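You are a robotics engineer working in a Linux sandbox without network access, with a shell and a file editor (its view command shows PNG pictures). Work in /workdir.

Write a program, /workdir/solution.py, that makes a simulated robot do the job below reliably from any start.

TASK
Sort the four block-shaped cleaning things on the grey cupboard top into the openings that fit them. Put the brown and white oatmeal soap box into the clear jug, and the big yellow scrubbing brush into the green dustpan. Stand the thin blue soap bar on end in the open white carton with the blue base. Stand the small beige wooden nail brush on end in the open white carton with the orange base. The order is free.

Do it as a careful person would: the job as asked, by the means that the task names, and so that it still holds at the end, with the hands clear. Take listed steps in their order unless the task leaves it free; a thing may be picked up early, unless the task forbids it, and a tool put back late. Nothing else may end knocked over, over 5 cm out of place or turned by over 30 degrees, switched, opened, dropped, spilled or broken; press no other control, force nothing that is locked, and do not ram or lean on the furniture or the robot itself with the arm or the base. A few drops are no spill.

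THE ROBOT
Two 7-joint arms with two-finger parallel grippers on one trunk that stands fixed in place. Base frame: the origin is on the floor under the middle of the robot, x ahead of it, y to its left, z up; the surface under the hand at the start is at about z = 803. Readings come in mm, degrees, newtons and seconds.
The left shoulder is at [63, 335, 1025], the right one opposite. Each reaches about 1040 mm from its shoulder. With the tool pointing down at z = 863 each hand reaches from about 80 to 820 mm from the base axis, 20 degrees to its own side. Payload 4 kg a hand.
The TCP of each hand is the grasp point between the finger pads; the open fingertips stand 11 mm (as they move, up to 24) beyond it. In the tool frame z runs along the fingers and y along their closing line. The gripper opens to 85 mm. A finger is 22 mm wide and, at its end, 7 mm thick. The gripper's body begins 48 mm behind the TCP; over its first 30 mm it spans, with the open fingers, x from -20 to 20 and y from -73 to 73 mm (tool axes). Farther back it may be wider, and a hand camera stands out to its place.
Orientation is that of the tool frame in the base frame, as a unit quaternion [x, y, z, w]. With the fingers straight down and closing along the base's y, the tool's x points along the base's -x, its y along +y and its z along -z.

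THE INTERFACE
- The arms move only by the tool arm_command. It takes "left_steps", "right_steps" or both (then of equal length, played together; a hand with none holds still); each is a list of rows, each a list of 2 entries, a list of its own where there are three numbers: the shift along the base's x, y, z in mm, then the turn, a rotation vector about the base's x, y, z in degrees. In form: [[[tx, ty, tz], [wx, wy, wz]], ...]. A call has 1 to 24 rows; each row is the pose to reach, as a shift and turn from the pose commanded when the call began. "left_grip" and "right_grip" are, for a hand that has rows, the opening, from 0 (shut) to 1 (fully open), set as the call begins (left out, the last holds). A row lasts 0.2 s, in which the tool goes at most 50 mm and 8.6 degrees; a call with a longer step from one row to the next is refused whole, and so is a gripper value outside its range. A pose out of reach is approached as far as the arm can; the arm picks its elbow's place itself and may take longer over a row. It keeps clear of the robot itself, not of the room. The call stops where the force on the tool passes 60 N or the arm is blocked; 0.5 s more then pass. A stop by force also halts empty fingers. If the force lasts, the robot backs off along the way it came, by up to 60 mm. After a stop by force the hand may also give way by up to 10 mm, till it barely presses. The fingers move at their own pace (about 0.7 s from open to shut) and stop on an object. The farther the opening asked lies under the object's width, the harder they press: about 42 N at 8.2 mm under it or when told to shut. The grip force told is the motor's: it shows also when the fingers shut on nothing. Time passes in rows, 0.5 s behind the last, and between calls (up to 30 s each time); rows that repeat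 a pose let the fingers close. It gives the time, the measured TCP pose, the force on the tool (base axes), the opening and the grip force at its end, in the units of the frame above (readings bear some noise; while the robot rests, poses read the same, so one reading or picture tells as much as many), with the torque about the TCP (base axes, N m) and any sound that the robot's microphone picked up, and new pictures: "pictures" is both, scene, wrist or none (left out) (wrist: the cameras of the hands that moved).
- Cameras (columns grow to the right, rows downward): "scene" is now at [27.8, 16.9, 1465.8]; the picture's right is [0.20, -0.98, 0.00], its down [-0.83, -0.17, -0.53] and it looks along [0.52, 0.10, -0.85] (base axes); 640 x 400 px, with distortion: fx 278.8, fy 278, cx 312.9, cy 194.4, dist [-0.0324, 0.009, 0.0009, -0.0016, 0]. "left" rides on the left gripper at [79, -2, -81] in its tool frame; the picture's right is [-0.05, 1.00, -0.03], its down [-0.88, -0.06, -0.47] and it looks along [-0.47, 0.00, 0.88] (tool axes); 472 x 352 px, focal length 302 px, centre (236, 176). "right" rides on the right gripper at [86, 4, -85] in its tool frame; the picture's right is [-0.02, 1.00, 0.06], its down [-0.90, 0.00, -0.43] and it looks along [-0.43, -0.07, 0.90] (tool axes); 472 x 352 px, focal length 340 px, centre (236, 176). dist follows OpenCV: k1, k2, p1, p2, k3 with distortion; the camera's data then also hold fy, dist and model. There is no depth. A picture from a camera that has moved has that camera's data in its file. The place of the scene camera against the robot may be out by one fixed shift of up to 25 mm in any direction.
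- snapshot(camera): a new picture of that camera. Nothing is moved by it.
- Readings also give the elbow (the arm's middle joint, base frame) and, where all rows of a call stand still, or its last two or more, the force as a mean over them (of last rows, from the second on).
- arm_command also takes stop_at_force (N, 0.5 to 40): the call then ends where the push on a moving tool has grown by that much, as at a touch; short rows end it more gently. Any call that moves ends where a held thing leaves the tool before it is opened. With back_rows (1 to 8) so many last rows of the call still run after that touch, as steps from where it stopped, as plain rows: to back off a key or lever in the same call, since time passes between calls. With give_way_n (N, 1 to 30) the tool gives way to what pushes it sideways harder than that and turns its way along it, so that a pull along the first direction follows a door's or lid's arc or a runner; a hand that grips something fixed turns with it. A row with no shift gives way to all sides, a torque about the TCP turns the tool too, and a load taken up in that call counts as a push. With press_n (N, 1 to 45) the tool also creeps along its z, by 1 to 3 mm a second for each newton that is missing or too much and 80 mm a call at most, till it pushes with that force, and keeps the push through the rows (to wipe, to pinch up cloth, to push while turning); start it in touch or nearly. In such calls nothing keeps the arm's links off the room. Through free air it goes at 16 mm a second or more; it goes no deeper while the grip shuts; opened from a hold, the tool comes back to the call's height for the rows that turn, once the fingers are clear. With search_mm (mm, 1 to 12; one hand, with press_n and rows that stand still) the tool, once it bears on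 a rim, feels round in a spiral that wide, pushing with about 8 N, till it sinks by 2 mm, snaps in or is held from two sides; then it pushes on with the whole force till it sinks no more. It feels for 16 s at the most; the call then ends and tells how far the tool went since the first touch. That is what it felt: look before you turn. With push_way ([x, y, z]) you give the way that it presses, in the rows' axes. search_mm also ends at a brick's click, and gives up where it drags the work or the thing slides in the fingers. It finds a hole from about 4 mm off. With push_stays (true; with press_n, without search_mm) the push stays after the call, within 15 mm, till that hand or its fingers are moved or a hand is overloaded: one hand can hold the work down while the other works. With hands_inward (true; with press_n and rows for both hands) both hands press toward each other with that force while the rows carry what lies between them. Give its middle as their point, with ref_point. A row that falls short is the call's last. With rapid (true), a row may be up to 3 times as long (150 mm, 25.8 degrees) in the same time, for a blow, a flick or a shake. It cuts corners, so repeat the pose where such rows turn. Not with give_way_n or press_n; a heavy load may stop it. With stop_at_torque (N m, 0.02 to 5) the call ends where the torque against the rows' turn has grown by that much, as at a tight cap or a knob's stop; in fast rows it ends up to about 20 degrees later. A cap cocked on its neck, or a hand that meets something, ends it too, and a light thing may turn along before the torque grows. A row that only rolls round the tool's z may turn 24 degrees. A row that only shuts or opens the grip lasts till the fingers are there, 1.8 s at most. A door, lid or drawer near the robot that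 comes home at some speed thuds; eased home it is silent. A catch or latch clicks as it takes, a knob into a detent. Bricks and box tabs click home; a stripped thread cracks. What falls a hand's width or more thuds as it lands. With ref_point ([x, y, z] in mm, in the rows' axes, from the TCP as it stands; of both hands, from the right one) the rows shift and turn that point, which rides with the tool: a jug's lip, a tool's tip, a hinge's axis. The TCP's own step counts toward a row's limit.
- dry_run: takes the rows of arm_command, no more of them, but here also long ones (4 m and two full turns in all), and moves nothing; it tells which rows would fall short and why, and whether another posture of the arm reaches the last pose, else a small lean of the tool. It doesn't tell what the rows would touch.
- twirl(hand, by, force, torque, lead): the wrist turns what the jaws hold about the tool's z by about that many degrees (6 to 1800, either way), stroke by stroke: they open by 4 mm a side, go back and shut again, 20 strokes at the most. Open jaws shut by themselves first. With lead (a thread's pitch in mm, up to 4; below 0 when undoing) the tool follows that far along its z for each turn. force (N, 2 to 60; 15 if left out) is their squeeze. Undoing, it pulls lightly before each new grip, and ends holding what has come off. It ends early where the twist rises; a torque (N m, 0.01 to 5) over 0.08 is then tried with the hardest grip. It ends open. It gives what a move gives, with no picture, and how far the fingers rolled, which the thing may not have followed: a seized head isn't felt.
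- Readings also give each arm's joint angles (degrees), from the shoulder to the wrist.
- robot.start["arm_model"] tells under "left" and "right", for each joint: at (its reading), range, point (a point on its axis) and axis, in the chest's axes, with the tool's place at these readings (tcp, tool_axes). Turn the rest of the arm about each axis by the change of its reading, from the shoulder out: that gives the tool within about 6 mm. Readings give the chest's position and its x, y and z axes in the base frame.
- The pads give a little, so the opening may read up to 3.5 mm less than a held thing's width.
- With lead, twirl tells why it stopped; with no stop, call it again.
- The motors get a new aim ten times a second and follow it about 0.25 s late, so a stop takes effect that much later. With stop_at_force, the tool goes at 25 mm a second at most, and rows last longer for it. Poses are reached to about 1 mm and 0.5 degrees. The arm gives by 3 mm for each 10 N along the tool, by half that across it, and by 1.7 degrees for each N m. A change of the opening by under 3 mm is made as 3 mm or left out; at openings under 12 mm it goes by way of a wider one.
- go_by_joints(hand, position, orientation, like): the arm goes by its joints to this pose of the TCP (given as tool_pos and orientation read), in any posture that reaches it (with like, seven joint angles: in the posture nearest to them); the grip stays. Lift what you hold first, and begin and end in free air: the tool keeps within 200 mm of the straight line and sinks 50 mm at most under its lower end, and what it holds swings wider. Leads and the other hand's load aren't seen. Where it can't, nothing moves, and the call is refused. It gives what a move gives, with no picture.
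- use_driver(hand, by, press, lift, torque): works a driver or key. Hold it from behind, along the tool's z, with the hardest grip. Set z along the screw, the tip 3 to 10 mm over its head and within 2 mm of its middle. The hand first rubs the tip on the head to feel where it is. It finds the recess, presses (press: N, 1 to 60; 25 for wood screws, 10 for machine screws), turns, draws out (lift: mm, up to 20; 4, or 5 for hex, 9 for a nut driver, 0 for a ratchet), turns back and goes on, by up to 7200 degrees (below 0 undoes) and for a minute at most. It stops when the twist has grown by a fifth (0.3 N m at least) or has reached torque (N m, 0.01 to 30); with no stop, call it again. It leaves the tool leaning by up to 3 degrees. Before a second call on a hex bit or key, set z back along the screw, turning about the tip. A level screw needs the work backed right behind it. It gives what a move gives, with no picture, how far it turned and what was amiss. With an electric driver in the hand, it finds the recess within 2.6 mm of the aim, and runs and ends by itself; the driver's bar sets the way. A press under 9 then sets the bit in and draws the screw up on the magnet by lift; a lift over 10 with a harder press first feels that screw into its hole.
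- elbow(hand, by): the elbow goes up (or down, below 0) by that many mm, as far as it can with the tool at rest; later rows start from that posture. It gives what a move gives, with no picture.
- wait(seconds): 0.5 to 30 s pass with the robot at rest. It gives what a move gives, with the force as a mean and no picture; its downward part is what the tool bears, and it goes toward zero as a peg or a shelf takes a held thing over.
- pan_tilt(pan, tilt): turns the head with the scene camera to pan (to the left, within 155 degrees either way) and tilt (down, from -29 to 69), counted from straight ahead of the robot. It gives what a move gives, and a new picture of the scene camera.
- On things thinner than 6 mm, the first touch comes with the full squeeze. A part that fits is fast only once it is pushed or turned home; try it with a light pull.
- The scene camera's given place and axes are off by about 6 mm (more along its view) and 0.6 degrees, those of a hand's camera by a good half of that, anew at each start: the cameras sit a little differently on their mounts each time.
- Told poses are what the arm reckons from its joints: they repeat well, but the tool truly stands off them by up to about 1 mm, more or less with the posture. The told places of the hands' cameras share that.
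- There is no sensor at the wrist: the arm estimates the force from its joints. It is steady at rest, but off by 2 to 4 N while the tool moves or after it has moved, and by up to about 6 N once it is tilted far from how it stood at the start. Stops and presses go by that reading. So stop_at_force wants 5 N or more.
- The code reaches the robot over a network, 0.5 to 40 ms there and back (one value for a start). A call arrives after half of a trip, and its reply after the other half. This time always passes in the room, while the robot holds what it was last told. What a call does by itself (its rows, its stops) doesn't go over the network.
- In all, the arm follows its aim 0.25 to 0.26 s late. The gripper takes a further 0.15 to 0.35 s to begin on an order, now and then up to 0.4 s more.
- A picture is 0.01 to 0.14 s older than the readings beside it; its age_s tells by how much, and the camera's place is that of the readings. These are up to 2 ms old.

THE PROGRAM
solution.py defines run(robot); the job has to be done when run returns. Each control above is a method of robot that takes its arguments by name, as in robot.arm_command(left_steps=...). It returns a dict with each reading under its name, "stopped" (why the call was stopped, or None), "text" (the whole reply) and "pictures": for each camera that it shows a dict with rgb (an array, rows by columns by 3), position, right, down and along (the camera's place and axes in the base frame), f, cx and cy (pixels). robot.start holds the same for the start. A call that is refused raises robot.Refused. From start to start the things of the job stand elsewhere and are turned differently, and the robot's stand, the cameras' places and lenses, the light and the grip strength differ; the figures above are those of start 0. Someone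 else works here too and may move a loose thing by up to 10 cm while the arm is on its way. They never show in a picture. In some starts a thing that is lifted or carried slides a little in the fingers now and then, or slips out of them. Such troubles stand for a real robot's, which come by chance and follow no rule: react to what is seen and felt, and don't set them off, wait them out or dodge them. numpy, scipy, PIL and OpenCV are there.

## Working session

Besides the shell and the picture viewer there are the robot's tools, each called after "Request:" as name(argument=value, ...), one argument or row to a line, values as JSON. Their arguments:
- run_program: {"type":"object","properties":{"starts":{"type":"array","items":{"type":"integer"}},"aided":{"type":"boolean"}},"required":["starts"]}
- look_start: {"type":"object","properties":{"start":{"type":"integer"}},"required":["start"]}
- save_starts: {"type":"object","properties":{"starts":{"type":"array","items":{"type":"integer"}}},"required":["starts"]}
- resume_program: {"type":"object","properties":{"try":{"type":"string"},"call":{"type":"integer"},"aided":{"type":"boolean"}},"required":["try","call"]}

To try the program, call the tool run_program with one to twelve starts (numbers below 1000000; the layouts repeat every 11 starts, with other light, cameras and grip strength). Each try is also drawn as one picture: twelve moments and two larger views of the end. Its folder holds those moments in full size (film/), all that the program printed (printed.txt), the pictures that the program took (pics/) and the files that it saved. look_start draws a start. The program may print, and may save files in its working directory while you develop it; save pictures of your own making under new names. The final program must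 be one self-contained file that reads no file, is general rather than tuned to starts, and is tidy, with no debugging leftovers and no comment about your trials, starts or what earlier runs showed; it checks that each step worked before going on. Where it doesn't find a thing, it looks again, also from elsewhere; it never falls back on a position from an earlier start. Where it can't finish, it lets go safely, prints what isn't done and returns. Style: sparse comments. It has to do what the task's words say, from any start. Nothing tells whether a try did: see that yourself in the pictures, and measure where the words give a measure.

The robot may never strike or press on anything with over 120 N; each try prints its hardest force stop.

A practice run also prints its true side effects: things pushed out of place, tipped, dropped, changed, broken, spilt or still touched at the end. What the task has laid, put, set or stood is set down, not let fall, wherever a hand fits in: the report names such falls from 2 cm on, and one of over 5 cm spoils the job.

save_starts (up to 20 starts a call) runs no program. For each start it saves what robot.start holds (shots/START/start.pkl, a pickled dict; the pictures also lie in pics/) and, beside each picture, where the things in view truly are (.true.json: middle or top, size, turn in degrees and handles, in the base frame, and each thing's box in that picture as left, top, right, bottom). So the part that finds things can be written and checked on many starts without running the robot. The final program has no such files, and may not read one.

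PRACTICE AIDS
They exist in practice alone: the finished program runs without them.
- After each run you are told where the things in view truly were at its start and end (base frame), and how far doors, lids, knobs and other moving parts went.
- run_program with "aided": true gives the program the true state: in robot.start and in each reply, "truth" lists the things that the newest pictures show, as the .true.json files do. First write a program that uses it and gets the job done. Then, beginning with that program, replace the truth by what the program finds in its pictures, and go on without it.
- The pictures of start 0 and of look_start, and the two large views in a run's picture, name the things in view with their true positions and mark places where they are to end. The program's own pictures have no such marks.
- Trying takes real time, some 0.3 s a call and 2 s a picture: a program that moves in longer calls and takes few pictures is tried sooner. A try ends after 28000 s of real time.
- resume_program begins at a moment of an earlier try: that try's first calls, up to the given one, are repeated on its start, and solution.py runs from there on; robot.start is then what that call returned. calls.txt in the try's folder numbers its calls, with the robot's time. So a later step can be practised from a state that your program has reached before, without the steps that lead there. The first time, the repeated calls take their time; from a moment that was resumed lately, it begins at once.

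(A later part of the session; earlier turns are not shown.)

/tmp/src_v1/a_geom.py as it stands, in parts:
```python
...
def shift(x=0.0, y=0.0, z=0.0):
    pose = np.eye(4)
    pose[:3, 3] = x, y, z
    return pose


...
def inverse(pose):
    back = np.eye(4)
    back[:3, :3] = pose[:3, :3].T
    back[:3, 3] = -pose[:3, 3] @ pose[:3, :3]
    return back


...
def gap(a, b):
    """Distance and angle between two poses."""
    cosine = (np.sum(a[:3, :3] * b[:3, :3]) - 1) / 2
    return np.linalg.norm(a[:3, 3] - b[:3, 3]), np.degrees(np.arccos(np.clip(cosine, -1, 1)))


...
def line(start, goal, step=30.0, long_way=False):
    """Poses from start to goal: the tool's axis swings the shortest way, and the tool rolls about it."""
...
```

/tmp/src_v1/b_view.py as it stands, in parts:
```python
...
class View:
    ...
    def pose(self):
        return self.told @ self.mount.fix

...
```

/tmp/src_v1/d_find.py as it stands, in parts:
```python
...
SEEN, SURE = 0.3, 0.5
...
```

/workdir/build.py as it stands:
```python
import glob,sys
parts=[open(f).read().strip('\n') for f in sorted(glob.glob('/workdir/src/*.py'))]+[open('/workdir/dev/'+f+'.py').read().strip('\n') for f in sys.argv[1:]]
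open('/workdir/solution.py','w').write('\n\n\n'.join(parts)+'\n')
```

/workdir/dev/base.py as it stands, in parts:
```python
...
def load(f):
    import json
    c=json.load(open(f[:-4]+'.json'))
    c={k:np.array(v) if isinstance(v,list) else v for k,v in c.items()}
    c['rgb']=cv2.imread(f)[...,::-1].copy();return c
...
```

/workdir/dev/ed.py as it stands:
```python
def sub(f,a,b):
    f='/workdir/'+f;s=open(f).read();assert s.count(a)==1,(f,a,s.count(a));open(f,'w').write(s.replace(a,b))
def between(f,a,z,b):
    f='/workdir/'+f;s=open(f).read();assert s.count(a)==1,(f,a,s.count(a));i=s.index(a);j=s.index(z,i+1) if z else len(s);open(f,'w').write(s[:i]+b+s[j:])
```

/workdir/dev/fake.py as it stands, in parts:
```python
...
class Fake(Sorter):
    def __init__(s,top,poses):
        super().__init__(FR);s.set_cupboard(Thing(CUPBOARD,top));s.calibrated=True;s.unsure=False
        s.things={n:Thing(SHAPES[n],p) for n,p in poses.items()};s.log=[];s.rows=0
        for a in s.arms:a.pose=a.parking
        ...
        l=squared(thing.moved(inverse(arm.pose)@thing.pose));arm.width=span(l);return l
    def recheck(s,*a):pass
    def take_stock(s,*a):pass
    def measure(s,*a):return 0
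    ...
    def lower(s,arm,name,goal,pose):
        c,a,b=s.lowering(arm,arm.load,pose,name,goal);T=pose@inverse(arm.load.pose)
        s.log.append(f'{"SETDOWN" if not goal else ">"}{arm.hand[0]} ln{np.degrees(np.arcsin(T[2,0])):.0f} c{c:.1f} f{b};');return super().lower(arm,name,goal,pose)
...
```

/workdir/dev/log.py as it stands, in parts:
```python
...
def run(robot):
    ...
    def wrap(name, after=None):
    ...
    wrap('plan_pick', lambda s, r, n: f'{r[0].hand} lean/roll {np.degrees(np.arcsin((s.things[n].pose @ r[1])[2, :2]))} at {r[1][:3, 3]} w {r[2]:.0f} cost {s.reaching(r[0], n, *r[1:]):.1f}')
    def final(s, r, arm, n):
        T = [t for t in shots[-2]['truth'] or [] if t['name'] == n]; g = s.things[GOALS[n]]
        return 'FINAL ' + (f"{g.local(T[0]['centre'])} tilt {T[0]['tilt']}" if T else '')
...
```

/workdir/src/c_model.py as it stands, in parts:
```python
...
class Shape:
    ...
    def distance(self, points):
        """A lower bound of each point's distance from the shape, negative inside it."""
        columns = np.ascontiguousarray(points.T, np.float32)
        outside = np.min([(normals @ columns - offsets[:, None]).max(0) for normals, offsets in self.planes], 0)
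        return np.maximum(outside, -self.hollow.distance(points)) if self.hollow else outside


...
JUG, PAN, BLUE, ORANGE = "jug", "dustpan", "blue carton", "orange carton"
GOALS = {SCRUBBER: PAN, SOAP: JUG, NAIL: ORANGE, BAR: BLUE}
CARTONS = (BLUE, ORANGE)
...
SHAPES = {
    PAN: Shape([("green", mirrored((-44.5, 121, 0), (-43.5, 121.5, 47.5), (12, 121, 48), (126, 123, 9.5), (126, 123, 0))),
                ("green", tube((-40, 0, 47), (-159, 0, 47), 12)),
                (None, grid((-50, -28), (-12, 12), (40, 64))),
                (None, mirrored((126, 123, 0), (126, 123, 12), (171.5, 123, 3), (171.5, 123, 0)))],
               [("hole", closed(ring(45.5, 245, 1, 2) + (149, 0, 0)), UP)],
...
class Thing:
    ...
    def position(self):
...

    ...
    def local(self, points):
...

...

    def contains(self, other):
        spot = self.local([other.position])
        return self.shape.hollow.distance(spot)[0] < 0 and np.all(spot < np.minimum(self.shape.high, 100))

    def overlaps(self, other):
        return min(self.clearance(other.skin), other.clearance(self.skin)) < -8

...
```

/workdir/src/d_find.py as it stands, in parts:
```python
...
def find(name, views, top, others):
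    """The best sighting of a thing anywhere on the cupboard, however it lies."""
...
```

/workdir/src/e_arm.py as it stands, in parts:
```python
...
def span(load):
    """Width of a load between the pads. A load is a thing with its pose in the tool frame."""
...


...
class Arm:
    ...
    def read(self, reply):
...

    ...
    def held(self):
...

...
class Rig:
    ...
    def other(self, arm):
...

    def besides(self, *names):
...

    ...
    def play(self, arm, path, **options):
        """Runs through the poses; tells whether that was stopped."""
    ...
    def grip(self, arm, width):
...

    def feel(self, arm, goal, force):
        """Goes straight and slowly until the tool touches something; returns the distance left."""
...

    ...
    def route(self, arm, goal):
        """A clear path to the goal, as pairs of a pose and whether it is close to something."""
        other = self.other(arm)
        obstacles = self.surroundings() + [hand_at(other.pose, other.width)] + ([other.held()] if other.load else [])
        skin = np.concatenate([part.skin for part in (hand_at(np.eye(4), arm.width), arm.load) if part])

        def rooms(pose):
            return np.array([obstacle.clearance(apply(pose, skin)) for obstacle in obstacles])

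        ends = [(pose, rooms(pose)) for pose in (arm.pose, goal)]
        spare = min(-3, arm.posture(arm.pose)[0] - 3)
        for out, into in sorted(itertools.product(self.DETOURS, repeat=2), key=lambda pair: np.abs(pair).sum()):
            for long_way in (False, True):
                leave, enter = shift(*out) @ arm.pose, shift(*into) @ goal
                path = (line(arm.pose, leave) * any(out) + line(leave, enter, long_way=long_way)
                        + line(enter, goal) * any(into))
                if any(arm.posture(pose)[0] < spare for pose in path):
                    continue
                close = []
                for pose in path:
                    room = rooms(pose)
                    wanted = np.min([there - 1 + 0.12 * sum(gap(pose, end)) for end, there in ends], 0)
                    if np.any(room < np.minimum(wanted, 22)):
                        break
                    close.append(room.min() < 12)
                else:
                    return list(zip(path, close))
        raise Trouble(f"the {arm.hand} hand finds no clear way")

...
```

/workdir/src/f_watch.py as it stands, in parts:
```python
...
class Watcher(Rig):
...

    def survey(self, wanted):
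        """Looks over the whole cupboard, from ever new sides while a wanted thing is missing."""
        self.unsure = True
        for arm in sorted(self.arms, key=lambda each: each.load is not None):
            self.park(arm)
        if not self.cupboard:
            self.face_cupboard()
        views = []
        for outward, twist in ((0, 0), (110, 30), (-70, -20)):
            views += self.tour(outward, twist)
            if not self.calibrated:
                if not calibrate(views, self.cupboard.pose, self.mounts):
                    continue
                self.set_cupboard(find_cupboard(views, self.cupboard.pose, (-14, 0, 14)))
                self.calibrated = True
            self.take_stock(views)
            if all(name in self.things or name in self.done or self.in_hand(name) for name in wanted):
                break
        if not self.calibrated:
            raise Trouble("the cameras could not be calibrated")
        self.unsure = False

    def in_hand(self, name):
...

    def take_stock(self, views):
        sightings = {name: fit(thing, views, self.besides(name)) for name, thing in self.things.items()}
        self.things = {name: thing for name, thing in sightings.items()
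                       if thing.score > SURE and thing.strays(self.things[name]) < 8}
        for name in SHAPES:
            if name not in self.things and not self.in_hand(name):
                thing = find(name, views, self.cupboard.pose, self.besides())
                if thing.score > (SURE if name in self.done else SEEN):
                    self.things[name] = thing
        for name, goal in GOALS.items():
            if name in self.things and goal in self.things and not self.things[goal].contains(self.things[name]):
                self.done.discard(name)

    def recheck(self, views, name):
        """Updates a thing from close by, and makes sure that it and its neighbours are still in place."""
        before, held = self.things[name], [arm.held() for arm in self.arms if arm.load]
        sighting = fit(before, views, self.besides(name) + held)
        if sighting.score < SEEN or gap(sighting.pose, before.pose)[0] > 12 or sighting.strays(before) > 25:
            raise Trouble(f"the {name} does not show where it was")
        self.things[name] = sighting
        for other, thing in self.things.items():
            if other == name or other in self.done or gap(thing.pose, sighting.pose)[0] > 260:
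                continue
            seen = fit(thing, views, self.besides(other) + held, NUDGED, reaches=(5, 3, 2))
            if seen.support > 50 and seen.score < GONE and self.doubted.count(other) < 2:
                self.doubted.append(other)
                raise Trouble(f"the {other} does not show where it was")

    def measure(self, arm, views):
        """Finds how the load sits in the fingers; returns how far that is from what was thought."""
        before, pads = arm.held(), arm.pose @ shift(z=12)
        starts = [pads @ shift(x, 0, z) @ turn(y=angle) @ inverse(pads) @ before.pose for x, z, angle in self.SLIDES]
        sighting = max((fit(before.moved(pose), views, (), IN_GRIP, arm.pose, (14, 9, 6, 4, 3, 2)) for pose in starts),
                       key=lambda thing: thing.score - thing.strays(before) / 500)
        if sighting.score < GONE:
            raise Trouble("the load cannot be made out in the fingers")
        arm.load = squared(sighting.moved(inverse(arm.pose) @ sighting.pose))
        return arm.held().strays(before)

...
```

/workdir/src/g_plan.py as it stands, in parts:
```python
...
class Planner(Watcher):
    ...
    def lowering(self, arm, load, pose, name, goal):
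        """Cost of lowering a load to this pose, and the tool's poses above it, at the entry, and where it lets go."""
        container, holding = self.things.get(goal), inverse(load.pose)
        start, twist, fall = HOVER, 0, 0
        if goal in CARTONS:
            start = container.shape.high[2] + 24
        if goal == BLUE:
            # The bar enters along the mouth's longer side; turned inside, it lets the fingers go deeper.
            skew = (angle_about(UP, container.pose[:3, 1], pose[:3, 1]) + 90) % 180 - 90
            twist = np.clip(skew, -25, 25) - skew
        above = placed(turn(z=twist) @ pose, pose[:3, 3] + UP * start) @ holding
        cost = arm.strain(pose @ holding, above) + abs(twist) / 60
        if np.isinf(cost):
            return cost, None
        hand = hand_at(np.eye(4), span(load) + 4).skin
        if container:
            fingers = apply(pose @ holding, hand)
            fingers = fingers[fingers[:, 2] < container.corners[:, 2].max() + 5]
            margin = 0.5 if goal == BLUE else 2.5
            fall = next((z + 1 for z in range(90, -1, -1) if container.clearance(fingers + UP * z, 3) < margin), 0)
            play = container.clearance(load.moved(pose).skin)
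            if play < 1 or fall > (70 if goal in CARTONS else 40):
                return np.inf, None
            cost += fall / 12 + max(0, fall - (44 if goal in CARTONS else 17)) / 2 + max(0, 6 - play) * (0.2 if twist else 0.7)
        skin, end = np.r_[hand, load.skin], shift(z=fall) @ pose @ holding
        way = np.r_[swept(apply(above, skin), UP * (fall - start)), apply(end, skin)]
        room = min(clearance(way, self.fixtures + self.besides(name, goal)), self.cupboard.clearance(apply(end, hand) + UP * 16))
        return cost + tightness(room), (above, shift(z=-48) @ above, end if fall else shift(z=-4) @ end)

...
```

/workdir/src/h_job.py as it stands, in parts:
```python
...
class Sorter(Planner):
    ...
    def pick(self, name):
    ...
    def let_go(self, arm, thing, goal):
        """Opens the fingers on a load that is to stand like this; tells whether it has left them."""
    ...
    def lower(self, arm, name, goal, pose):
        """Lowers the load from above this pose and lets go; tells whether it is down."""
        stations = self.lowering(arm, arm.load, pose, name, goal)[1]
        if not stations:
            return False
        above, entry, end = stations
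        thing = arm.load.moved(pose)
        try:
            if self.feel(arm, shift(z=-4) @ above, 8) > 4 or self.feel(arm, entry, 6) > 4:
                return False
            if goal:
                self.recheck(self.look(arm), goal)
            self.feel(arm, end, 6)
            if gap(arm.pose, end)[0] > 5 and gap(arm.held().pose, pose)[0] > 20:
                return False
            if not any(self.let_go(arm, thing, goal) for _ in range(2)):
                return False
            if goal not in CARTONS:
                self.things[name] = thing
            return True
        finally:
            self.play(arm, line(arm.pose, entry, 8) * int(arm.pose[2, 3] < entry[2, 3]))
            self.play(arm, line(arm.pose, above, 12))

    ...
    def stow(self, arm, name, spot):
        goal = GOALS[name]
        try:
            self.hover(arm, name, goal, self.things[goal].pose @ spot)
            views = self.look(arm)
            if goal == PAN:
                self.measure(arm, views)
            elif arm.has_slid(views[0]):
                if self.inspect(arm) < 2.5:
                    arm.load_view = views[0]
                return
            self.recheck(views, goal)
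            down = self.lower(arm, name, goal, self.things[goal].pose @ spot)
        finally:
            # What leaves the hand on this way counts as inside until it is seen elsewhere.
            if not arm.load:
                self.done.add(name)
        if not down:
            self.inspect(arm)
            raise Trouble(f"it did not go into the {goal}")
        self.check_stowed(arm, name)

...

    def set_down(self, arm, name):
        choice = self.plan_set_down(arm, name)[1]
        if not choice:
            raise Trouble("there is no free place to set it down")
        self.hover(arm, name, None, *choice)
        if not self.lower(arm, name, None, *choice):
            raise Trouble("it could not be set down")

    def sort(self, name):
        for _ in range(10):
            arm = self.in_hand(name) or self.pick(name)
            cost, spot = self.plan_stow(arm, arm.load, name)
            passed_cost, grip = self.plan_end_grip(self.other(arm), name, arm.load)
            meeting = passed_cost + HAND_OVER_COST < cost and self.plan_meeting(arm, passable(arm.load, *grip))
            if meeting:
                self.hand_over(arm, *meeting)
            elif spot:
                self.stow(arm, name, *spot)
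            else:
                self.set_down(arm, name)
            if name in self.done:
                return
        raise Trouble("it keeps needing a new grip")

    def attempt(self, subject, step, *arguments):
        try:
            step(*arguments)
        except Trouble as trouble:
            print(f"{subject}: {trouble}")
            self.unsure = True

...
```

```bash
cd /workdir && cat > /tmp/e4.py <<'EOF'
exec(open('/workdir/dev/ed.py').read())
between('src/c_model.py','    def contains(self','    def overlaps','''    def contains(self, other):
        spots = self.local(other.skin)
        return np.mean(self.shape.hollow.distance(spots) < 8) > 0.9 and spots[:, 2].min() < 30

''')
between('src/f_watch.py','''                if thing.score > (SURE if name''','    def recheck','''                if thing.score > (SURE if name in self.done else SEEN):
                    self.things = {key: other for key, other in self.things.items() if not other.overlaps(thing)}
                    self.things[name] = thing
        for name, goal in GOALS.items():
            if name in self.things and goal in self.things:
                (self.done.add if self.things[goal].contains(self.things[name]) else self.done.discard)(name)

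''')
sub('src/f_watch.py','''        before, held = self.things[name], [arm.held() for arm in self.arms if arm.load]
''','''        before, held = self.things[name], self.loads()
''')
sub('src/f_watch.py','''    def measure(self, arm, views):''','''    def has_moved(self, views, name):
        """Like recheck, but takes up the new place of a thing that plainly stands nearby."""
        try:
            self.recheck(views, name)
            return False
        except Trouble:
            sighting = find(name, views, self.cupboard.pose, self.besides(name) + self.loads())
            if sighting.score < (SEEN + SURE) / 2 or not 10 < gap(sighting.pose, self.things[name].pose)[0] < 130:
                raise
            self.things[name] = sighting
            return True

    def measure(self, arm, views):''')
sub('src/f_watch.py','''    def take_stock(self, views):''','''    def loads(self):
        return [arm.held() for arm in self.arms if arm.load]

    def knows(self, *names):
        return all(name in self.things or name in self.done or self.in_hand(name) for name in names)

    def take_stock(self, views):''')
sub('src/f_watch.py','''            if all(name in self.things or name in self.done or self.in_hand(name) for name in wanted):
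''','''            if self.knows(*wanted):
''')
sub('src/f_watch.py','def survey(self, wanted):','def survey(self, *wanted):')
sub('src/h_job.py','gap(arm.held().pose, pose)[0] > 20','gap(arm.held().pose, pose)[0] > 14')
sub('src/h_job.py','''            self.recheck(views, goal)
            down =''','''            if self.has_moved(views, goal):
                return
            down =''')
sub('src/h_job.py','''            # What leaves the hand on this way counts as inside until it is seen elsewhere.
            if not arm.load:
''','''            # What leaves the hand over the opening counts as inside until it is seen elsewhere.
            if not arm.load and self.things[goal].shape.hollow.distance(self.things[goal].local([arm.pose[:3, 3]]))[0] < 30:
''')
between('src/h_job.py','    def attempt(self',None,'''    def drop_gently(self, arm):
        """The last resort for a load: straight down until it touches."""
        start = arm.pose
        self.feel(arm, shift(z=self.cupboard.position[2] - start[2, 3]) @ start, 6)
        opening, arm.load = span(arm.load) + 12, None
        self.grip(arm, opening)
        self.play(arm, line(arm.pose, start, 12))

    def attempt(self, subject, step, *arguments):
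        try:
            step(*arguments)
        except Trouble as trouble:
            print(f"{subject}: {trouble}")
            self.unsure = True

    def deal_with(self, name):
        for step in (self.sort,) * 4 + (self.put_back,) * 2:
            if self.unsure:
                self.attempt("survey", self.survey, name, GOALS[name])
            if not self.unsure and name not in self.done:
                self.attempt(name, step, name)
        if self.in_hand(name):
            self.attempt(name, self.drop_gently, self.in_hand(name))

    def work(self):
        self.attempt("survey", self.survey, *SHAPES)
        for _ in range(3):
            for name in GOALS:
                self.deal_with(name)
            self.attempt("survey", self.survey, *SHAPES)
            if len(self.done) == len(GOALS):
                break


def run(robot):
    sorter = Sorter(robot)
    sorter.work()
    for name, goal in GOALS.items():
        print(f"The {name} is in the {goal}." if name in sorter.done else f"NOT DONE: the {name} is not in the {goal}.")
''')
sub('src/h_job.py','''        for _ in range(10):
            arm = self.in_hand(name) or self.pick(name)''','''        for _ in range(10):
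            if name in self.done or not self.knows(name, GOALS[name]):
                return
            arm = self.in_hand(name) or self.pick(name)''')
sub('src/h_job.py','''                self.set_down(arm, name)
            if name in self.done:
                return
''','''                self.set_down(name)
''')
sub('src/h_job.py','''    def set_down(self, arm, name):
''','''    def set_down(self, name):
        arm = self.in_hand(name)
        if not arm:
            return
''')
sub('src/h_job.py','self.put_back','self.set_down')
sub('src/h_job.py','def drop_gently','def abandon')
sub('src/h_job.py','self.drop_gently','self.abandon')
sub('src/e_arm.py','''        for out, into in sorted(itertools.product(self.DETOURS, repeat=2), key=lambda pair: np.abs(pair).sum()):
''','''        detours = [(*self.DETOURS, -90 * end[:3, 2]) for end, _ in ends]
        for out, into in sorted(itertools.product(*detours), key=lambda pair: np.abs(pair).sum()):
''')
sub('dev/fake.py',"s.things={n:Thing(SHAPES[n],p) for","s.things={n:Thing(SHAPES[n],p@shift(0,2.3) if n in CARTONS else p) for")
sub('dev/fake.py',"c,a,b=s.lowering(arm,arm.load,pose,name,goal);T=pose@inverse(arm.load.pose)","c,a=s.lowering(arm,arm.load,pose,name,goal);T=pose@inverse(arm.load.pose);b=f'{a[2][2,3]-T[2,3]:.0f} tw{gap(a[0],T)[1]:.0f}'")
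sub('dev/fake.py',"    def recheck(s,*a):pass","    def recheck(s,*a):pass\n    def let_go(s,arm,*a):arm.load=None;return True")
EOF
python /tmp/e4.py; export OMP_NUM_THREADS=1 OPENBLAS_NUM_THREADS=1; (python dev/fake.py "range(0,6)" > /tmp/f1 2>&1 &  python dev/fake.py "range(6,11)" > /tmp/f2 2>&1; wait); cat /tmp/f1 /tmp/f2
```

```text
0 OK 18s cpu 240s scru:l ln0 rl0 c0.0 (0s) >l ln-0 c0.0 f-4 tw0; soap:r ln0 rl-9 c0.2 (2s) >l ln-10 c0.9 f11 tw0; nail:l ln12 rl0 c0.2 (4s) >r ln-0 c3.6 f43 tw0; blue:l ln0 rl0 c0.1 (3s) >r ln-0 c4.0 f43 tw13;
1 OK 15s cpu 238s scru:l ln0 rl0 c0.0 (0s) >l ln-0 c0.0 f-4 tw0; soap:r ln-12 rl0 c0.0 (2s) >l ln-0 c1.0 f12 tw0; nail:l ln12 rl0 c0.0 (2s) >r ln-30 c10.0 f44 tw0; blue:l ln0 rl0 c0.0 (3s) >r ln-0 c4.0 f43 tw13;
2 OK 17s cpu 239s scru:l ln0 rl0 c0.0 (0s) >l ln-0 c0.0 f-4 tw0; soap:l ln0 rl0 c0.0 (2s) >r ln-20 c2.4 f15 tw0; nail:r ln-12 rl0 c0.1 (3s) >l ln10 c3.7 f44 tw0; blue:l ln-24 rl0 c0.0 (3s) >r ln-0 c4.0 f43 tw13;
3 OK 13s cpu 230s scru:l ln0 rl0 c0.0 (0s) >l ln-0 c0.0 f-4 tw0; soap:r ln0 rl0 c0.0 (1s) >l ln-10 c0.9 f11 tw0; nail:l ln12 rl0 c0.0 (2s) >r ln-20 c5.5 f43 tw0; blue:r ln0 rl0 c0.0 (2s) >l ln10 c4.5 f42 tw13;
4 OK 16s cpu 222s scru:l ln0 rl0 c0.0 (0s) >l ln-0 c0.0 f-4 tw0; soap:r ln12 rl9 c0.5 (2s) >l ln-0 c1.0 f12 tw0; nail:l ln0 rl0 c0.0 (3s) >r ln-0 c3.6 f43 tw0; blue:r ln-12 rl0 c0.0 (3s) >l ln-0 c4.0 f43 tw13;
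5 OK 14s cpu 236s scru:l ln0 rl0 c0.0 (0s) >l ln-0 c0.0 f-4 tw0; soap:l ln0 rl0 c0.0 (1s) >r ln-10 c0.9 f11 tw0; nail:l ln0 rl0 c0.0 (2s) >r ln-20 c6.5 f44 tw0; blue:r ln-12 rl0 c0.1 (3s) >l ln10 c3.9 f42 tw13;
6 OK 16s cpu 218s scru:l ln0 rl0 c0.0 (0s) >l ln-0 c0.0 f-4 tw0; soap:l ln0 rl0 c0.0 (1s) >r ln-10 c0.9 f11 tw0; nail:r ln0 rl0 c0.0 (4s) >l ln-0 c3.6 f43 tw0; blue:l ln0 rl0 c0.6 (2s) >r ln-10 c9.9 f53 tw0;
7 OK 14s cpu 247s scru:l ln0 rl0 c0.0 (0s) >l ln-0 c0.0 f-4 tw0; soap:l ln0 rl0 c0.0 (2s) >r ln-10 c0.9 f11 tw0; nail:l ln0 rl0 c0.0 (2s) >r ln-20 c5.1 f43 tw0; blue:l ln0 rl0 c0.0 (2s) >r ln-0 c4.0 f43 tw13;
8 OK 17s cpu 241s scru:l ln0 rl0 c0.0 (0s) >l ln-0 c0.0 f-4 tw0; soap:r ln0 rl0 c0.0 (1s) >l ln-0 c1.0 f12 tw0; nail:r ln-11 rl18 c4.2 (6s) >l ln0 c3.6 f43 tw0; blue:l ln0 rl0 c0.0 (2s) >r ln-30 c11.8 f56 tw0;
9 OK 11s cpu 245s scru:l ln0 rl0 c0.0 (0s) >l ln-0 c0.0 f-4 tw0; soap:l ln0 rl0 c0.0 (1s) >r ln-20 c4.5 f15 tw0; nail:l ln12 rl0 c0.0 (2s) >r ln-20 c6.7 f45 tw0; blue:l ln12 rl0 c0.0 (2s) >r ln-20 c10.6 f54 tw0;
10 OK 16s cpu 234s scru:l ln0 rl0 c0.0 (0s) >l ln-0 c0.0 f-4 tw0; soap:l ln0 rl0 c0.0 (1s) >r ln-20 c2.4 f15 tw0; nail:r ln-12 rl0 c0.0 (3s) >l ln-0 c3.6 f43 tw0; blue:l ln24 rl0 c1.4 (3s) >r ln0 c4.0 f43 tw13;
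```

```bash
cd /workdir && python - <<'EOF'
exec(open('/workdir/dev/ed.py').read())
sub('src/g_plan.py','margin = 0.5 if goal == BLUE else 2.5','margin = 0.5 if goal in CARTONS else 2.5')
sub('dev/log.py',"    def final(s, r, arm, n):","    wrap('has_moved', lambda s, r, *a: r)\n    wrap('let_go', lambda s, r, *a: r)\n    def final(s, r, arm, n):")
EOF
python build.py log
```

```text
(no output)
```

Request:
run_program(
  starts=[6,7,8,9,10],
  aided=true,
)

```text
start 6: the program ran to its end; ended at 447 s after 278 calls; force stops 0; side effects: none; picture: runs/014_start6/film.png
truly, at the start (base frame, mm): blue soap bar middle [541.0, -139.0, 803.0], turned -61.0 degrees; light bulb box middle [660.0, -155.0, 857.0], turned 57.0 degrees; nail brush middle [399.0, -242.0, 815.0], turned -112.0 degrees; light bulb box middle [398.0, -68.0, 857.0], turned -5.0 degrees; soap box middle [450.0, 60.0, 815.0], turned 66.0 degrees; measuring jug middle [607.0, -3.0, 871.0], turned 7.0 degrees; scrubbing brush middle [402.0, 155.0, 840.0], turned -170.0 degrees; dustpan middle [518.0, 311.0, 830.0], turned 176.0 degrees
truly, at the end (base frame, mm): light bulb box middle [660.0, -155.0, 857.0], turned 57.0 degrees; nail brush middle [398.0, -64.0, 849.0], turned 174.0 degrees; light bulb box middle [398.0, -68.0, 857.0], turned -5.0 degrees; soap box middle [592.0, 4.0, 848.0], turned -133.0 degrees; measuring jug middle [607.0, -3.0, 871.0], turned 7.0 degrees; scrubbing brush middle [478.0, 316.0, 844.0], turned -94.0 degrees; dustpan middle [518.0, 311.0, 830.0], turned 176.0 degrees
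truly, parts that move: right cupboard door turns from 0 (shut) to 108 (open) degrees: 0 at the start, 0 to 0 on the way, 0 at the end
The scrubbing brush is in the dustpan.
The soap box is in the jug.
The nail brush is in the orange carton.
The blue soap bar is in the blue carton.

start 7: the program ran to its end; ended at 591 s after 360 calls; force stops 0; side effects: none; picture: runs/014_start7/film.png
truly, at the start (base frame, mm): blue soap bar middle [350.0, -143.0, 808.0], turned 166.0 degrees; light bulb box middle [427.0, -320.0, 863.0], turned -76.0 degrees; nail brush middle [282.0, -237.0, 821.0], turned -84.0 degrees; light bulb box middle [564.0, -197.0, 863.0], turned 177.0 degrees; soap box middle [425.0, -48.0, 821.0], turned 59.0 degrees; measuring jug middle [554.0, 27.0, 876.0], turned 72.0 degrees; scrubbing brush middle [311.0, 4.0, 846.0], turned 89.0 degrees; dustpan middle [450.0, 246.0, 836.0], turned 172.0 degrees
truly, at the end (base frame, mm): light bulb box middle [428.0, -321.0, 863.0], turned -77.0 degrees; nail brush middle [567.0, -193.0, 854.0], turned -91.0 degrees; light bulb box middle [566.0, -197.0, 863.0], turned 179.0 degrees; soap box middle [555.0, 9.0, 854.0], turned 31.0 degrees; measuring jug middle [554.0, 28.0, 876.0], turned 72.0 degrees; scrubbing brush middle [410.0, 251.0, 850.0], turned -98.0 degrees; dustpan middle [450.0, 246.0, 836.0], turned 172.0 degrees
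truly, parts that move: right cupboard door turns from 0 (shut) to 108 (open) degrees: 0 at the start, 0 to 0 on the way, 0 at the end
blue soap bar: the left hand has lost what it held
The scrubbing brush is in the dustpan.
The soap box is in the jug.
The nail brush is in the orange carton.
The blue soap bar is in the blue carton.

start 8: the program ran to its end; ended at 443 s after 269 calls; force stops 0; side effects: none; picture: runs/014_start8/film.png
truly, at the start (base frame, mm): blue soap bar middle [408.0, -201.0, 801.0], turned -151.0 degrees; light bulb box middle [638.0, -149.0, 855.0], turned 55.0 degrees; nail brush middle [673.0, -56.0, 813.0], turned 123.0 degrees; light bulb box middle [509.0, -21.0, 855.0], turned -66.0 degrees; soap box middle [381.0, -28.0, 813.0], turned -31.0 degrees; measuring jug middle [573.0, 137.0, 869.0], turned 26.0 degrees; scrubbing brush middle [383.0, 236.0, 838.0], turned 179.0 degrees; dustpan middle [492.0, 417.0, 828.0], turned -168.0 degrees
truly, at the end (base frame, mm): light bulb box middle [638.0, -149.0, 855.0], turned 54.0 degrees; nail brush middle [510.0, -27.0, 847.0], turned 110.0 degrees; light bulb box middle [509.0, -21.0, 855.0], turned -66.0 degrees; soap box middle [557.0, 131.0, 846.0], turned 38.0 degrees; measuring jug middle [573.0, 137.0, 869.0], turned 26.0 degrees; scrubbing brush middle [452.0, 410.0, 842.0], turned -79.0 degrees; dustpan middle [492.0, 417.0, 828.0], turned -168.0 degrees
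truly, parts that move: right cupboard door turns from 0 (shut) to 108 (open) degrees: 0 at the start, 0 to 0 on the way, 0 at the end
The scrubbing brush is in the dustpan.
The soap box is in the jug.
The nail brush is in the orange carton.
The blue soap bar is in the blue carton.

start 9: the program ran to its end; ended at 516 s after 316 calls; force stops 0; side effects: none; picture: runs/014_start9/film.png
truly, at the start (base frame, mm): blue soap bar middle [374.0, -271.0, 809.0], turned 58.0 degrees; light bulb box middle [637.0, -327.0, 864.0], turned 121.0 degrees; nail brush middle [512.0, -229.0, 822.0], turned 121.0 degrees; light bulb box middle [631.0, -230.0, 864.0], turned 103.0 degrees; soap box middle [428.0, -91.0, 822.0], turned -138.0 degrees; measuring jug middle [626.0, -52.0, 877.0], turned 108.0 degrees; scrubbing brush middle [413.0, 51.0, 847.0], turned 178.0 degrees; dustpan middle [468.0, 284.0, 836.0], turned 17.0 degrees
truly, at the end (base frame, mm): light bulb box middle [637.0, -327.0, 864.0], turned 121.0 degrees; light bulb box middle [631.0, -230.0, 864.0], turned 103.0 degrees; soap box middle [632.0, -64.0, 855.0], turned 97.0 degrees; measuring jug middle [626.0, -50.0, 877.0], turned 108.0 degrees; scrubbing brush middle [508.0, 297.0, 850.0], turned 107.0 degrees; dustpan middle [468.0, 284.0, 836.0], turned 17.0 degrees
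truly, parts that move: right cupboard door turns from 0 (shut) to 108 (open) degrees: 0 at the start, 0 to 0 on the way, 0 at the end
scrubbing brush: the scrubbing brush does not show where it was
The scrubbing brush is in the dustpan.
The soap box is in the jug.
The nail brush is in the orange carton.
The blue soap bar is in the blue carton.

start 10: the program ran to its end; ended at 514 s after 317 calls; force stops 0; side effects: none; picture: runs/014_start10/film.png
truly, at the start (base frame, mm): blue soap bar middle [498.0, -265.0, 798.0], turned 4.0 degrees; light bulb box middle [506.0, -174.0, 852.0], turned 80.0 degrees; nail brush middle [500.0, -80.0, 810.0], turned 152.0 degrees; light bulb box middle [378.0, -169.0, 852.0], turned -88.0 degrees; soap box middle [456.0, 52.0, 810.0], turned 11.0 degrees; measuring jug middle [650.0, 59.0, 866.0], turned 74.0 degrees; scrubbing brush middle [423.0, 132.0, 835.0], turned -172.0 degrees; dustpan middle [562.0, 279.0, 825.0], turned 166.0 degrees
truly, at the end (base frame, mm): light bulb box middle [505.0, -174.0, 852.0], turned 81.0 degrees; nail brush middle [382.0, -162.0, 843.0], turned -88.0 degrees; light bulb box middle [378.0, -168.0, 852.0], turned -88.0 degrees; soap box middle [654.0, 47.0, 843.0], turned 42.0 degrees; measuring jug middle [649.0, 59.0, 866.0], turned 72.0 degrees; scrubbing brush middle [521.0, 289.0, 839.0], turned -104.0 degrees; dustpan middle [562.0, 279.0, 825.0], turned 166.0 degrees
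truly, parts that move: left cupboard door turns from 0 (shut) to 108 (open) degrees: 0 at the start, 0 to 0 on the way, 0 at the end; right cupboard door turns from 0 (shut) to 108 (open) degrees: 0 at the start, 0 to 0 on the way, 0 at the end
soap box: the soap box does not show where it was
The scrubbing brush is in the dustpan.
The soap box is in the jug.
The nail brush is in the orange carton.
The blue soap bar is in the blue carton.
```

```bash
cd /workdir && for i in 6 7 8 9 10; do echo "== $i"; grep -E "FINAL|TROUBLE|let_go" runs/014_start$i/log.txt | sed -E 's/  */ /g' | cut -c1-150; done; ./lg 014_start8 340 385 a
```

```text
== 6
 112.9 let_go left dustpan True
 122.4 check_stowed left scrubbing brush FINAL [41.7 -3.3 45.5] tilt 0
 193.9 let_go right jug True
 203.6 check_stowed right soap box FINAL [ 1.1 8.6 49.5] tilt 90
 300.9 let_go left orange carton True
 309.0 check_stowed left nail brush FINAL [ 2.5 -0.5 50.5] tilt 90
 384.8 let_go right blue carton True
 394.5 check_stowed right blue soap bar FINAL [ 2.6 -6. 31.5] tilt 90
== 7
 169.2 let_go left dustpan True
 178.6 check_stowed left scrubbing brush FINAL [43.2 -1.5 46.6] tilt 0
 259.7 let_go right jug True
 270.6 check_stowed right soap box FINAL [-2.1 -5.9 50.6] tilt 90
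 354.4 let_go right orange carton True
 366.3 check_stowed right nail brush FINAL [-6. 0.1 50.6] tilt 90
 397.1 TROUBLE in pick blue soap bar the left hand has lost what it held
 533.3 let_go right blue carton True
 540.9 check_stowed right blue soap bar FINAL [ 0.3 -1. 32.6] tilt 90
== 8
 113.2 let_go left dustpan True
 122.5 check_stowed left scrubbing brush FINAL [41. -1.1 45.5] tilt 0
 202.4 let_go left jug True
 211.1 check_stowed left soap box FINAL [-2. 1.9 49.5] tilt 90
 297.7 let_go left orange carton True
 305.9 check_stowed left nail brush FINAL [-1.8 -6.9 50.5] tilt 83
 380.6 let_go right blue carton True
 391.1 check_stowed right blue soap bar FINAL [-0.8 -2.5 31.5] tilt 90
== 9
 90.6 TROUBLE in pick scrubbing brush the scrubbing brush does not show where it was
 185.3 let_go left dustpan True
 194.4 check_stowed left scrubbing brush FINAL [43.2 0.4 45.4] tilt 0
 268.4 let_go right jug True
 280.9 check_stowed right soap box FINAL [-0.3 -1.9 50.4] tilt 90
 361.2 let_go right orange carton True
 371.7 check_stowed right nail brush FINAL [ 1.4 -5.9 50.4] tilt 86
 452.8 let_go right blue carton True
 463.5 check_stowed right blue soap bar FINAL [-0.9 -0.5 32.4] tilt 90
== 10
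 112.3 let_go left dustpan True
 121.6 check_stowed left scrubbing brush FINAL [41.7 1.5 45.7] tilt 0
 141.6 TROUBLE in pick soap box the soap box does not show where it was
 276.2 let_go right jug True
 288.5 check_stowed right soap box FINAL [ 5.1 -7.4 49.7] tilt 90
 366.0 let_go left orange carton True
 374.1 check_stowed left nail brush FINAL [ 3. 5.2 49.7] tilt 84
 449.6 let_go right blue carton True
 457.3 check_stowed right blue soap bar FINAL [-3.8 -4.7 31.7] tilt 90
 341.7 . arm_c r 18 {} [ 370. -69. 1105.] w 28.9 F [ 2. -0. 0.] q [ 14 1 6 112 -49 66 14] 
 342.8 measure left v58-60 moved 2.8 score 0.58 at [ 1.3 0. 17.9] err[ 1.4 -0.2 -1.1] tilt 45/42
 344.3 . arm_c r 3 {} [ 374. -36. 1066.] w 28.9 F [2. 1. 1.] q [ 16 6 4 117 -58 59 24] 
 347.0 . arm_c r 11 {'saf': 8} [ 375. 1. 1034.] w 28.9 F [2. 0. 3.] q [ 24 10 6 119 -64 52 28] 
 348.4 . arm_c r 1 {'right_grip': 0.0} [ 375. 1. 1033.] w 9.8 F [3. 1. 2.] q [ 24 10 6 119 -63 52 27] 
 349.7 . arm_c l 1 {'left_grip': 0.72} [ 390. 38. 1025.] w 60.8 F [ 1. -2. -1.] q [ 28 11 18 118 -60 57 -32] 
 352.4 . arm_c l 11 {} [ 385. 115. 1103.] w 60.8 F [ 2. -1. -2.] q [ 21 3 23 111 -49 73 -39] 
 352.4 inspect right
 353.3 . arm_c r 2 {} [ 377. 0. 1035.] w 9.0 F [0. 2. 0.] q [ 25 11 7 115 -58 54 18] 
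 354.4 . arm_c l 3 {} [ 365. 124. 1128.] w 60.8 F [ 3. -1. -3.] q [ 21 0 23 108 -46 79 -30] 
 355.6 . arm_c l 1 {'left_grip': 1.0} [ 365. 124. 1128.] w 84.6 F [ 3. -1. -3.] q [ 21 0 23 108 -46 79 -30] 
 357.6 measure right v61-63 moved 1.7 score 0.40 at [13.7 0. 32.7] err[-0.3 -0.7 -0.3] tilt 45/45
 357.6 stow right blue soap bar 
 362.5 . arm_c l 16 {} [ 300. 560. 1179.] w 84.6 F [ 2. -1. 0.] q [-2 3 45 80 -2 98 87] 
 367.8 . arm_c r 24 {} [ 623. -140. 1010.] w 9.0 F [-1. -0. -0.] q [34 31 6 78 25 59 98] 
 368.7 . arm_c r 2 {} [ 633. -146. 1009.] w 9.0 F [-1. 0. -0.] q [ 34 32 5 77 28 61 103] 
 369.8 recheck blue carton v64 err[-0. 0.4 0.5] tilt 0/0 blue c 0.53 n242 d2.2 | orange 0.62 n72 d0.5
 369.8 has_moved v64-65 blue carton False
 369.8 lower right blue soap bar blue carton 
 370.8 . arm_c r 2 {'saf': 8} [ 634. -146. 1005.] w 9.0 F [1. 0. 1.] q [ 35 33 6 76 28 61 101] 
 373.3 . arm_c r 10 {'saf': 6} [ 635. -145. 960.] w 9.0 F [-1. 0. 0.] q [35 36 6 80 30 55 98] 
 374.3 recheck blue carton v66 err[0.3 0.6 0.5] tilt 0/0 blue c 0.57 n221 d1.3 | orange 0.62 n72 d0.4
 376.7 . arm_c r 9 {'saf': 6} [ 635. -146. 921.] w 9.0 F [ 2. -1. 1.] q [36 38 7 84 31 50 94] 
 378.1 . arm_c r 1 {'right_grip': 0.15} [ 635. -146. 921.] w 12.9 F [ 1. -1. 1.] q [36 39 7 83 31 51 94] 
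 379.0 . arm_c r 2 {} [ 635. -146. 921.] w 12.9 F [ 1. -1. 1.] q [36 39 7 83 31 51 94] 
 380.6 . arm_c r 1 {'right_grip': 0.0} [ 635. -146. 921.] w 0.0 F [ 1. -1. 0.] q [36 39 7 83 31 51 94] 
 380.6 let_go right blue carton True
 382.3 . arm_c r 6 {} [ 634. -146. 961.] w 0.0 F [-1. 0. 1.] q [36 35 7 81 29 54 97] 
 383.8 . arm_c r 5 {} [ 634. -146. 1008.] w 0.0 F [-1. -0. 0.] q [ 35 33 6 76 28 62 102] 
```

View /workdir/runs/014_start9/film.png

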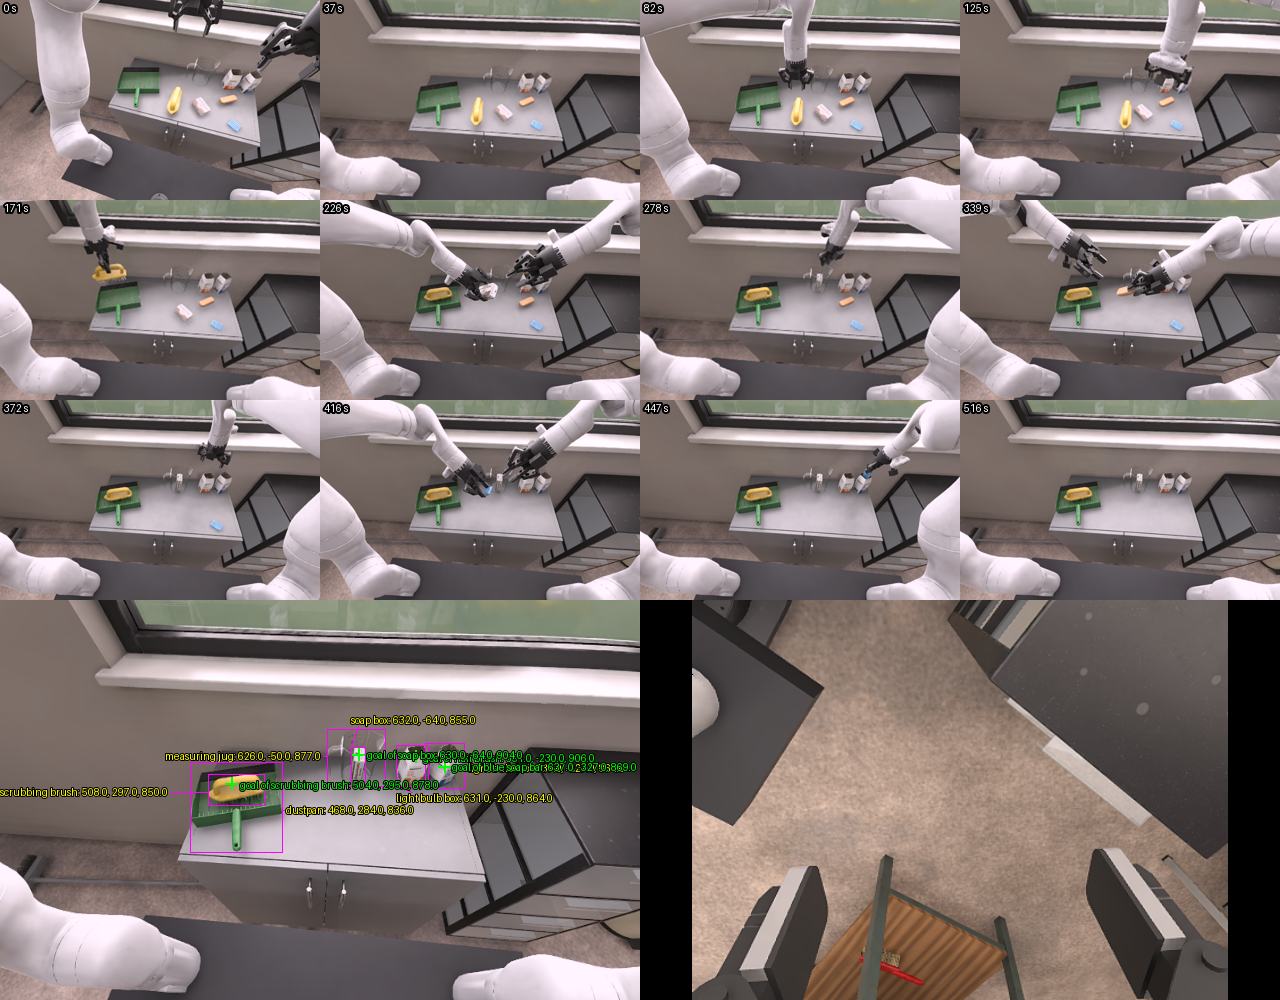

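Request:
run_program(
  starts=[0,1,2,3,4,5],
  aided=true,
)

```text
start 0: the program ran to its end; ended at 453 s after 271 calls; force stops 0; side effects: none; picture: runs/015_start0/film.png
truly, at the start (base frame, mm): blue soap bar middle [548.0, -45.0, 808.0], turned -111.0 degrees; light bulb box middle [437.0, -209.0, 862.0], turned -10.0 degrees; nail brush middle [339.0, -255.0, 820.0], turned 125.0 degrees; light bulb box middle [319.0, 70.0, 862.0], turned 16.0 degrees; soap box middle [440.0, 108.0, 820.0], turned 172.0 degrees; measuring jug middle [569.0, 118.0, 876.0], turned 69.0 degrees; scrubbing brush middle [361.0, 220.0, 845.0], turned 175.0 degrees; dustpan middle [509.0, 374.0, 835.0], turned 173.0 degrees
truly, at the end (base frame, mm): light bulb box middle [437.0, -209.0, 862.0], turned -11.0 degrees; nail brush middle [311.0, 66.0, 854.0], turned 16.0 degrees; light bulb box middle [319.0, 69.0, 862.0], turned 16.0 degrees; soap box middle [567.0, 103.0, 853.0], turned -133.0 degrees; measuring jug middle [569.0, 118.0, 876.0], turned 69.0 degrees; scrubbing brush middle [468.0, 379.0, 849.0], turned -97.0 degrees; dustpan middle [509.0, 374.0, 835.0], turned 173.0 degrees
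truly, parts that move: left cupboard door turns from 0 (shut) to 108 (open) degrees: 0 at the start, 0 to 0 on the way, 0 at the end; right cupboard door turns from 0 (shut) to 108 (open) degrees: 0 at the start, 0 to 0 on the way, 0 at the end
The scrubbing brush is in the dustpan.
The soap box is in the jug.
The nail brush is in the orange carton.
The blue soap bar is in the blue carton.

start 1: the program ran to its end; ended at 525 s after 317 calls; force stops 0; side effects: none; picture: runs/015_start1/film.png
truly, at the start (base frame, mm): blue soap bar middle [334.0, -57.0, 796.0], turned 30.0 degrees; light bulb box middle [339.0, -191.0, 850.0], turned -89.0 degrees; nail brush middle [528.0, -186.0, 808.0], turned 123.0 degrees; light bulb box middle [642.0, -205.0, 850.0], turned 13.0 degrees; soap box middle [506.0, -72.0, 808.0], turned 94.0 degrees; measuring jug middle [510.0, 51.0, 864.0], turned -171.0 degrees; scrubbing brush middle [358.0, 62.0, 833.0], turned 116.0 degrees; dustpan middle [505.0, 312.0, 823.0], turned 176.0 degrees
truly, at the end (base frame, mm): light bulb box middle [338.0, -191.0, 850.0], turned -90.0 degrees; nail brush middle [644.0, -200.0, 842.0], turned 88.0 degrees; light bulb box middle [642.0, -205.0, 850.0], turned 13.0 degrees; soap box middle [527.0, 48.0, 841.0], turned -140.0 degrees; measuring jug middle [510.0, 51.0, 864.0], turned -171.0 degrees; scrubbing brush middle [466.0, 314.0, 837.0], turned -95.0 degrees; dustpan middle [505.0, 312.0, 823.0], turned 176.0 degrees
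truly, parts that move: right cupboard door turns from 0 (shut) to 108 (open) degrees: 0 at the start, 0 to 0 on the way, 0 at the end
blue soap bar: the blue soap bar does not show where it was
The scrubbing brush is in the dustpan.
The soap box is in the jug.
The nail brush is in the orange carton.
The blue soap bar is in the blue carton.

start 2: the program ran to its end; ended at 445 s after 269 calls; force stops 0; side effects: none; picture: runs/015_start2/film.png
truly, at the start (base frame, mm): blue soap bar middle [613.0, -241.0, 808.0], turned -19.0 degrees; light bulb box middle [379.0, -30.0, 863.0], turned 97.0 degrees; nail brush middle [426.0, -271.0, 821.0], turned -50.0 degrees; light bulb box middle [337.0, -268.0, 863.0], turned 2.0 degrees; soap box middle [399.0, -150.0, 821.0], turned -77.0 degrees; measuring jug middle [570.0, -11.0, 876.0], turned 154.0 degrees; scrubbing brush middle [366.0, 141.0, 846.0], turned 175.0 degrees; dustpan middle [520.0, 278.0, 835.0], turned 168.0 degrees
truly, at the end (base frame, mm): light bulb box middle [379.0, -30.0, 863.0], turned 97.0 degrees; nail brush middle [329.0, -269.0, 854.0], turned 2.0 degrees; light bulb box middle [337.0, -268.0, 863.0], turned 2.0 degrees; soap box middle [589.0, -25.0, 854.0], turned 49.0 degrees; measuring jug middle [570.0, -11.0, 876.0], turned 154.0 degrees; scrubbing brush middle [480.0, 286.0, 849.0], turned -101.0 degrees; dustpan middle [520.0, 278.0, 835.0], turned 168.0 degrees
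truly, parts that move: right cupboard door turns from 0 (shut) to 108 (open) degrees: 0 at the start, 0 to 0 on the way, 0 at the end
The scrubbing brush is in the dustpan.
The soap box is in the jug.
The nail brush is in the orange carton.
The blue soap bar is in the blue carton.

start 3: the program ran to its end; ended at 841 s after 510 calls; force stops 0; side effects: none; picture: runs/015_start3/film.png
truly, at the start (base frame, mm): blue soap bar middle [530.0, -299.0, 810.0], turned -111.0 degrees; light bulb box middle [576.0, -148.0, 865.0], turned 63.0 degrees; nail brush middle [439.0, -214.0, 823.0], turned -87.0 degrees; light bulb box middle [615.0, -64.0, 865.0], turned -37.0 degrees; soap box middle [356.0, 18.0, 823.0], turned 162.0 degrees; measuring jug middle [582.0, 93.0, 878.0], turned 109.0 degrees; scrubbing brush middle [381.0, 174.0, 848.0], turned -172.0 degrees; dustpan middle [516.0, 344.0, 838.0], turned -176.0 degrees
truly, at the end (base frame, mm): light bulb box middle [576.0, -146.0, 865.0], turned 68.0 degrees; nail brush middle [614.0, -64.0, 856.0], turned 78.0 degrees; light bulb box middle [614.0, -63.0, 865.0], turned -36.0 degrees; soap box middle [592.0, 83.0, 856.0], turned -103.0 degrees; measuring jug middle [581.0, 93.0, 878.0], turned 109.0 degrees; scrubbing brush middle [476.0, 342.0, 852.0], turned -86.0 degrees; dustpan middle [516.0, 344.0, 838.0], turned -176.0 degrees
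truly, parts that move: right cupboard door turns from 0 (shut) to 108 (open) degrees: 0 at the start, 0 to 0 on the way, 0 at the end; left cupboard door turns from 0 (shut) to 108 (open) degrees: 0 at the start, 0 to 0 on the way, 0 at the end
soap box: the left hand has lost what it held
soap box: the soap box does not show where it was
soap box: the soap box does not show where it was
soap box: the soap box does not show where it was
The scrubbing brush is in the dustpan.
The soap box is in the jug.
The nail brush is in the orange carton.
The blue soap bar is in the blue carton.

start 4: the program ran to its end; ended at 593 s after 362 calls; force stops 0; side effects: none; picture: runs/015_start4/film.png
truly, at the start (base frame, mm): blue soap bar middle [630.0, -335.0, 810.0], turned 34.0 degrees; light bulb box middle [497.0, -122.0, 864.0], turned -33.0 degrees; nail brush middle [353.0, -30.0, 822.0], turned -90.0 degrees; light bulb box middle [366.0, -267.0, 864.0], turned -89.0 degrees; soap box middle [458.0, -8.0, 822.0], turned 93.0 degrees; measuring jug middle [580.0, 50.0, 878.0], turned 82.0 degrees; scrubbing brush middle [394.0, 127.0, 847.0], turned -169.0 degrees; dustpan middle [536.0, 288.0, 837.0], turned -180.0 degrees
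truly, at the end (base frame, mm): light bulb box middle [498.0, -122.0, 864.0], turned -33.0 degrees; nail brush middle [368.0, -272.0, 855.0], turned 89.0 degrees; light bulb box middle [366.0, -266.0, 864.0], turned -89.0 degrees; soap box middle [581.0, 36.0, 855.0], turned 70.0 degrees; measuring jug middle [580.0, 50.0, 878.0], turned 82.0 degrees; scrubbing brush middle [495.0, 288.0, 851.0], turned -90.0 degrees; dustpan middle [536.0, 288.0, 837.0], turned -180.0 degrees
truly, parts that move: right cupboard door turns from 0 (shut) to 108 (open) degrees: 0 at the start, 0 to 0 on the way, 0 at the end
scrubbing brush: the left hand has lost what it held
nail brush: the left hand has lost what it held
The scrubbing brush is in the dustpan.
The soap box is in the jug.
The nail brush is in the orange carton.
The blue soap bar is in the blue carton.

start 5: the program ran to its end; ended at 587 s after 347 calls; force stops 0; side effects: none; picture: runs/015_start5/film.png
truly, at the start (base frame, mm): blue soap bar middle [413.0, -257.0, 805.0], turned -128.0 degrees; light bulb box middle [486.0, -173.0, 860.0], turned -158.0 degrees; nail brush middle [350.0, 14.0, 818.0], turned 70.0 degrees; light bulb box middle [621.0, -215.0, 860.0], turned 6.0 degrees; soap box middle [451.0, -9.0, 818.0], turned 37.0 degrees; measuring jug middle [577.0, 64.0, 873.0], turned 90.0 degrees; scrubbing brush middle [354.0, 108.0, 843.0], turned -169.0 degrees; dustpan middle [476.0, 289.0, 832.0], turned -176.0 degrees
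truly, at the end (base frame, mm): light bulb box middle [485.0, -174.0, 860.0], turned -158.0 degrees; nail brush middle [627.0, -214.0, 851.0], turned 81.0 degrees; light bulb box middle [621.0, -214.0, 860.0], turned 6.0 degrees; soap box middle [585.0, 51.0, 851.0], turned 50.0 degrees; measuring jug middle [577.0, 66.0, 873.0], turned 90.0 degrees; scrubbing brush middle [435.0, 286.0, 846.0], turned -86.0 degrees; dustpan middle [476.0, 289.0, 832.0], turned -176.0 degrees
truly, parts that move: right cupboard door turns from 0 (shut) to 108 (open) degrees: 0 at the start, 0 to 0 on the way, 0 at the end
blue soap bar: the right hand has lost what it held
The scrubbing brush is in the dustpan.
The soap box is in the jug.
The nail brush is in the orange carton.
The blue soap bar is in the blue carton.
```

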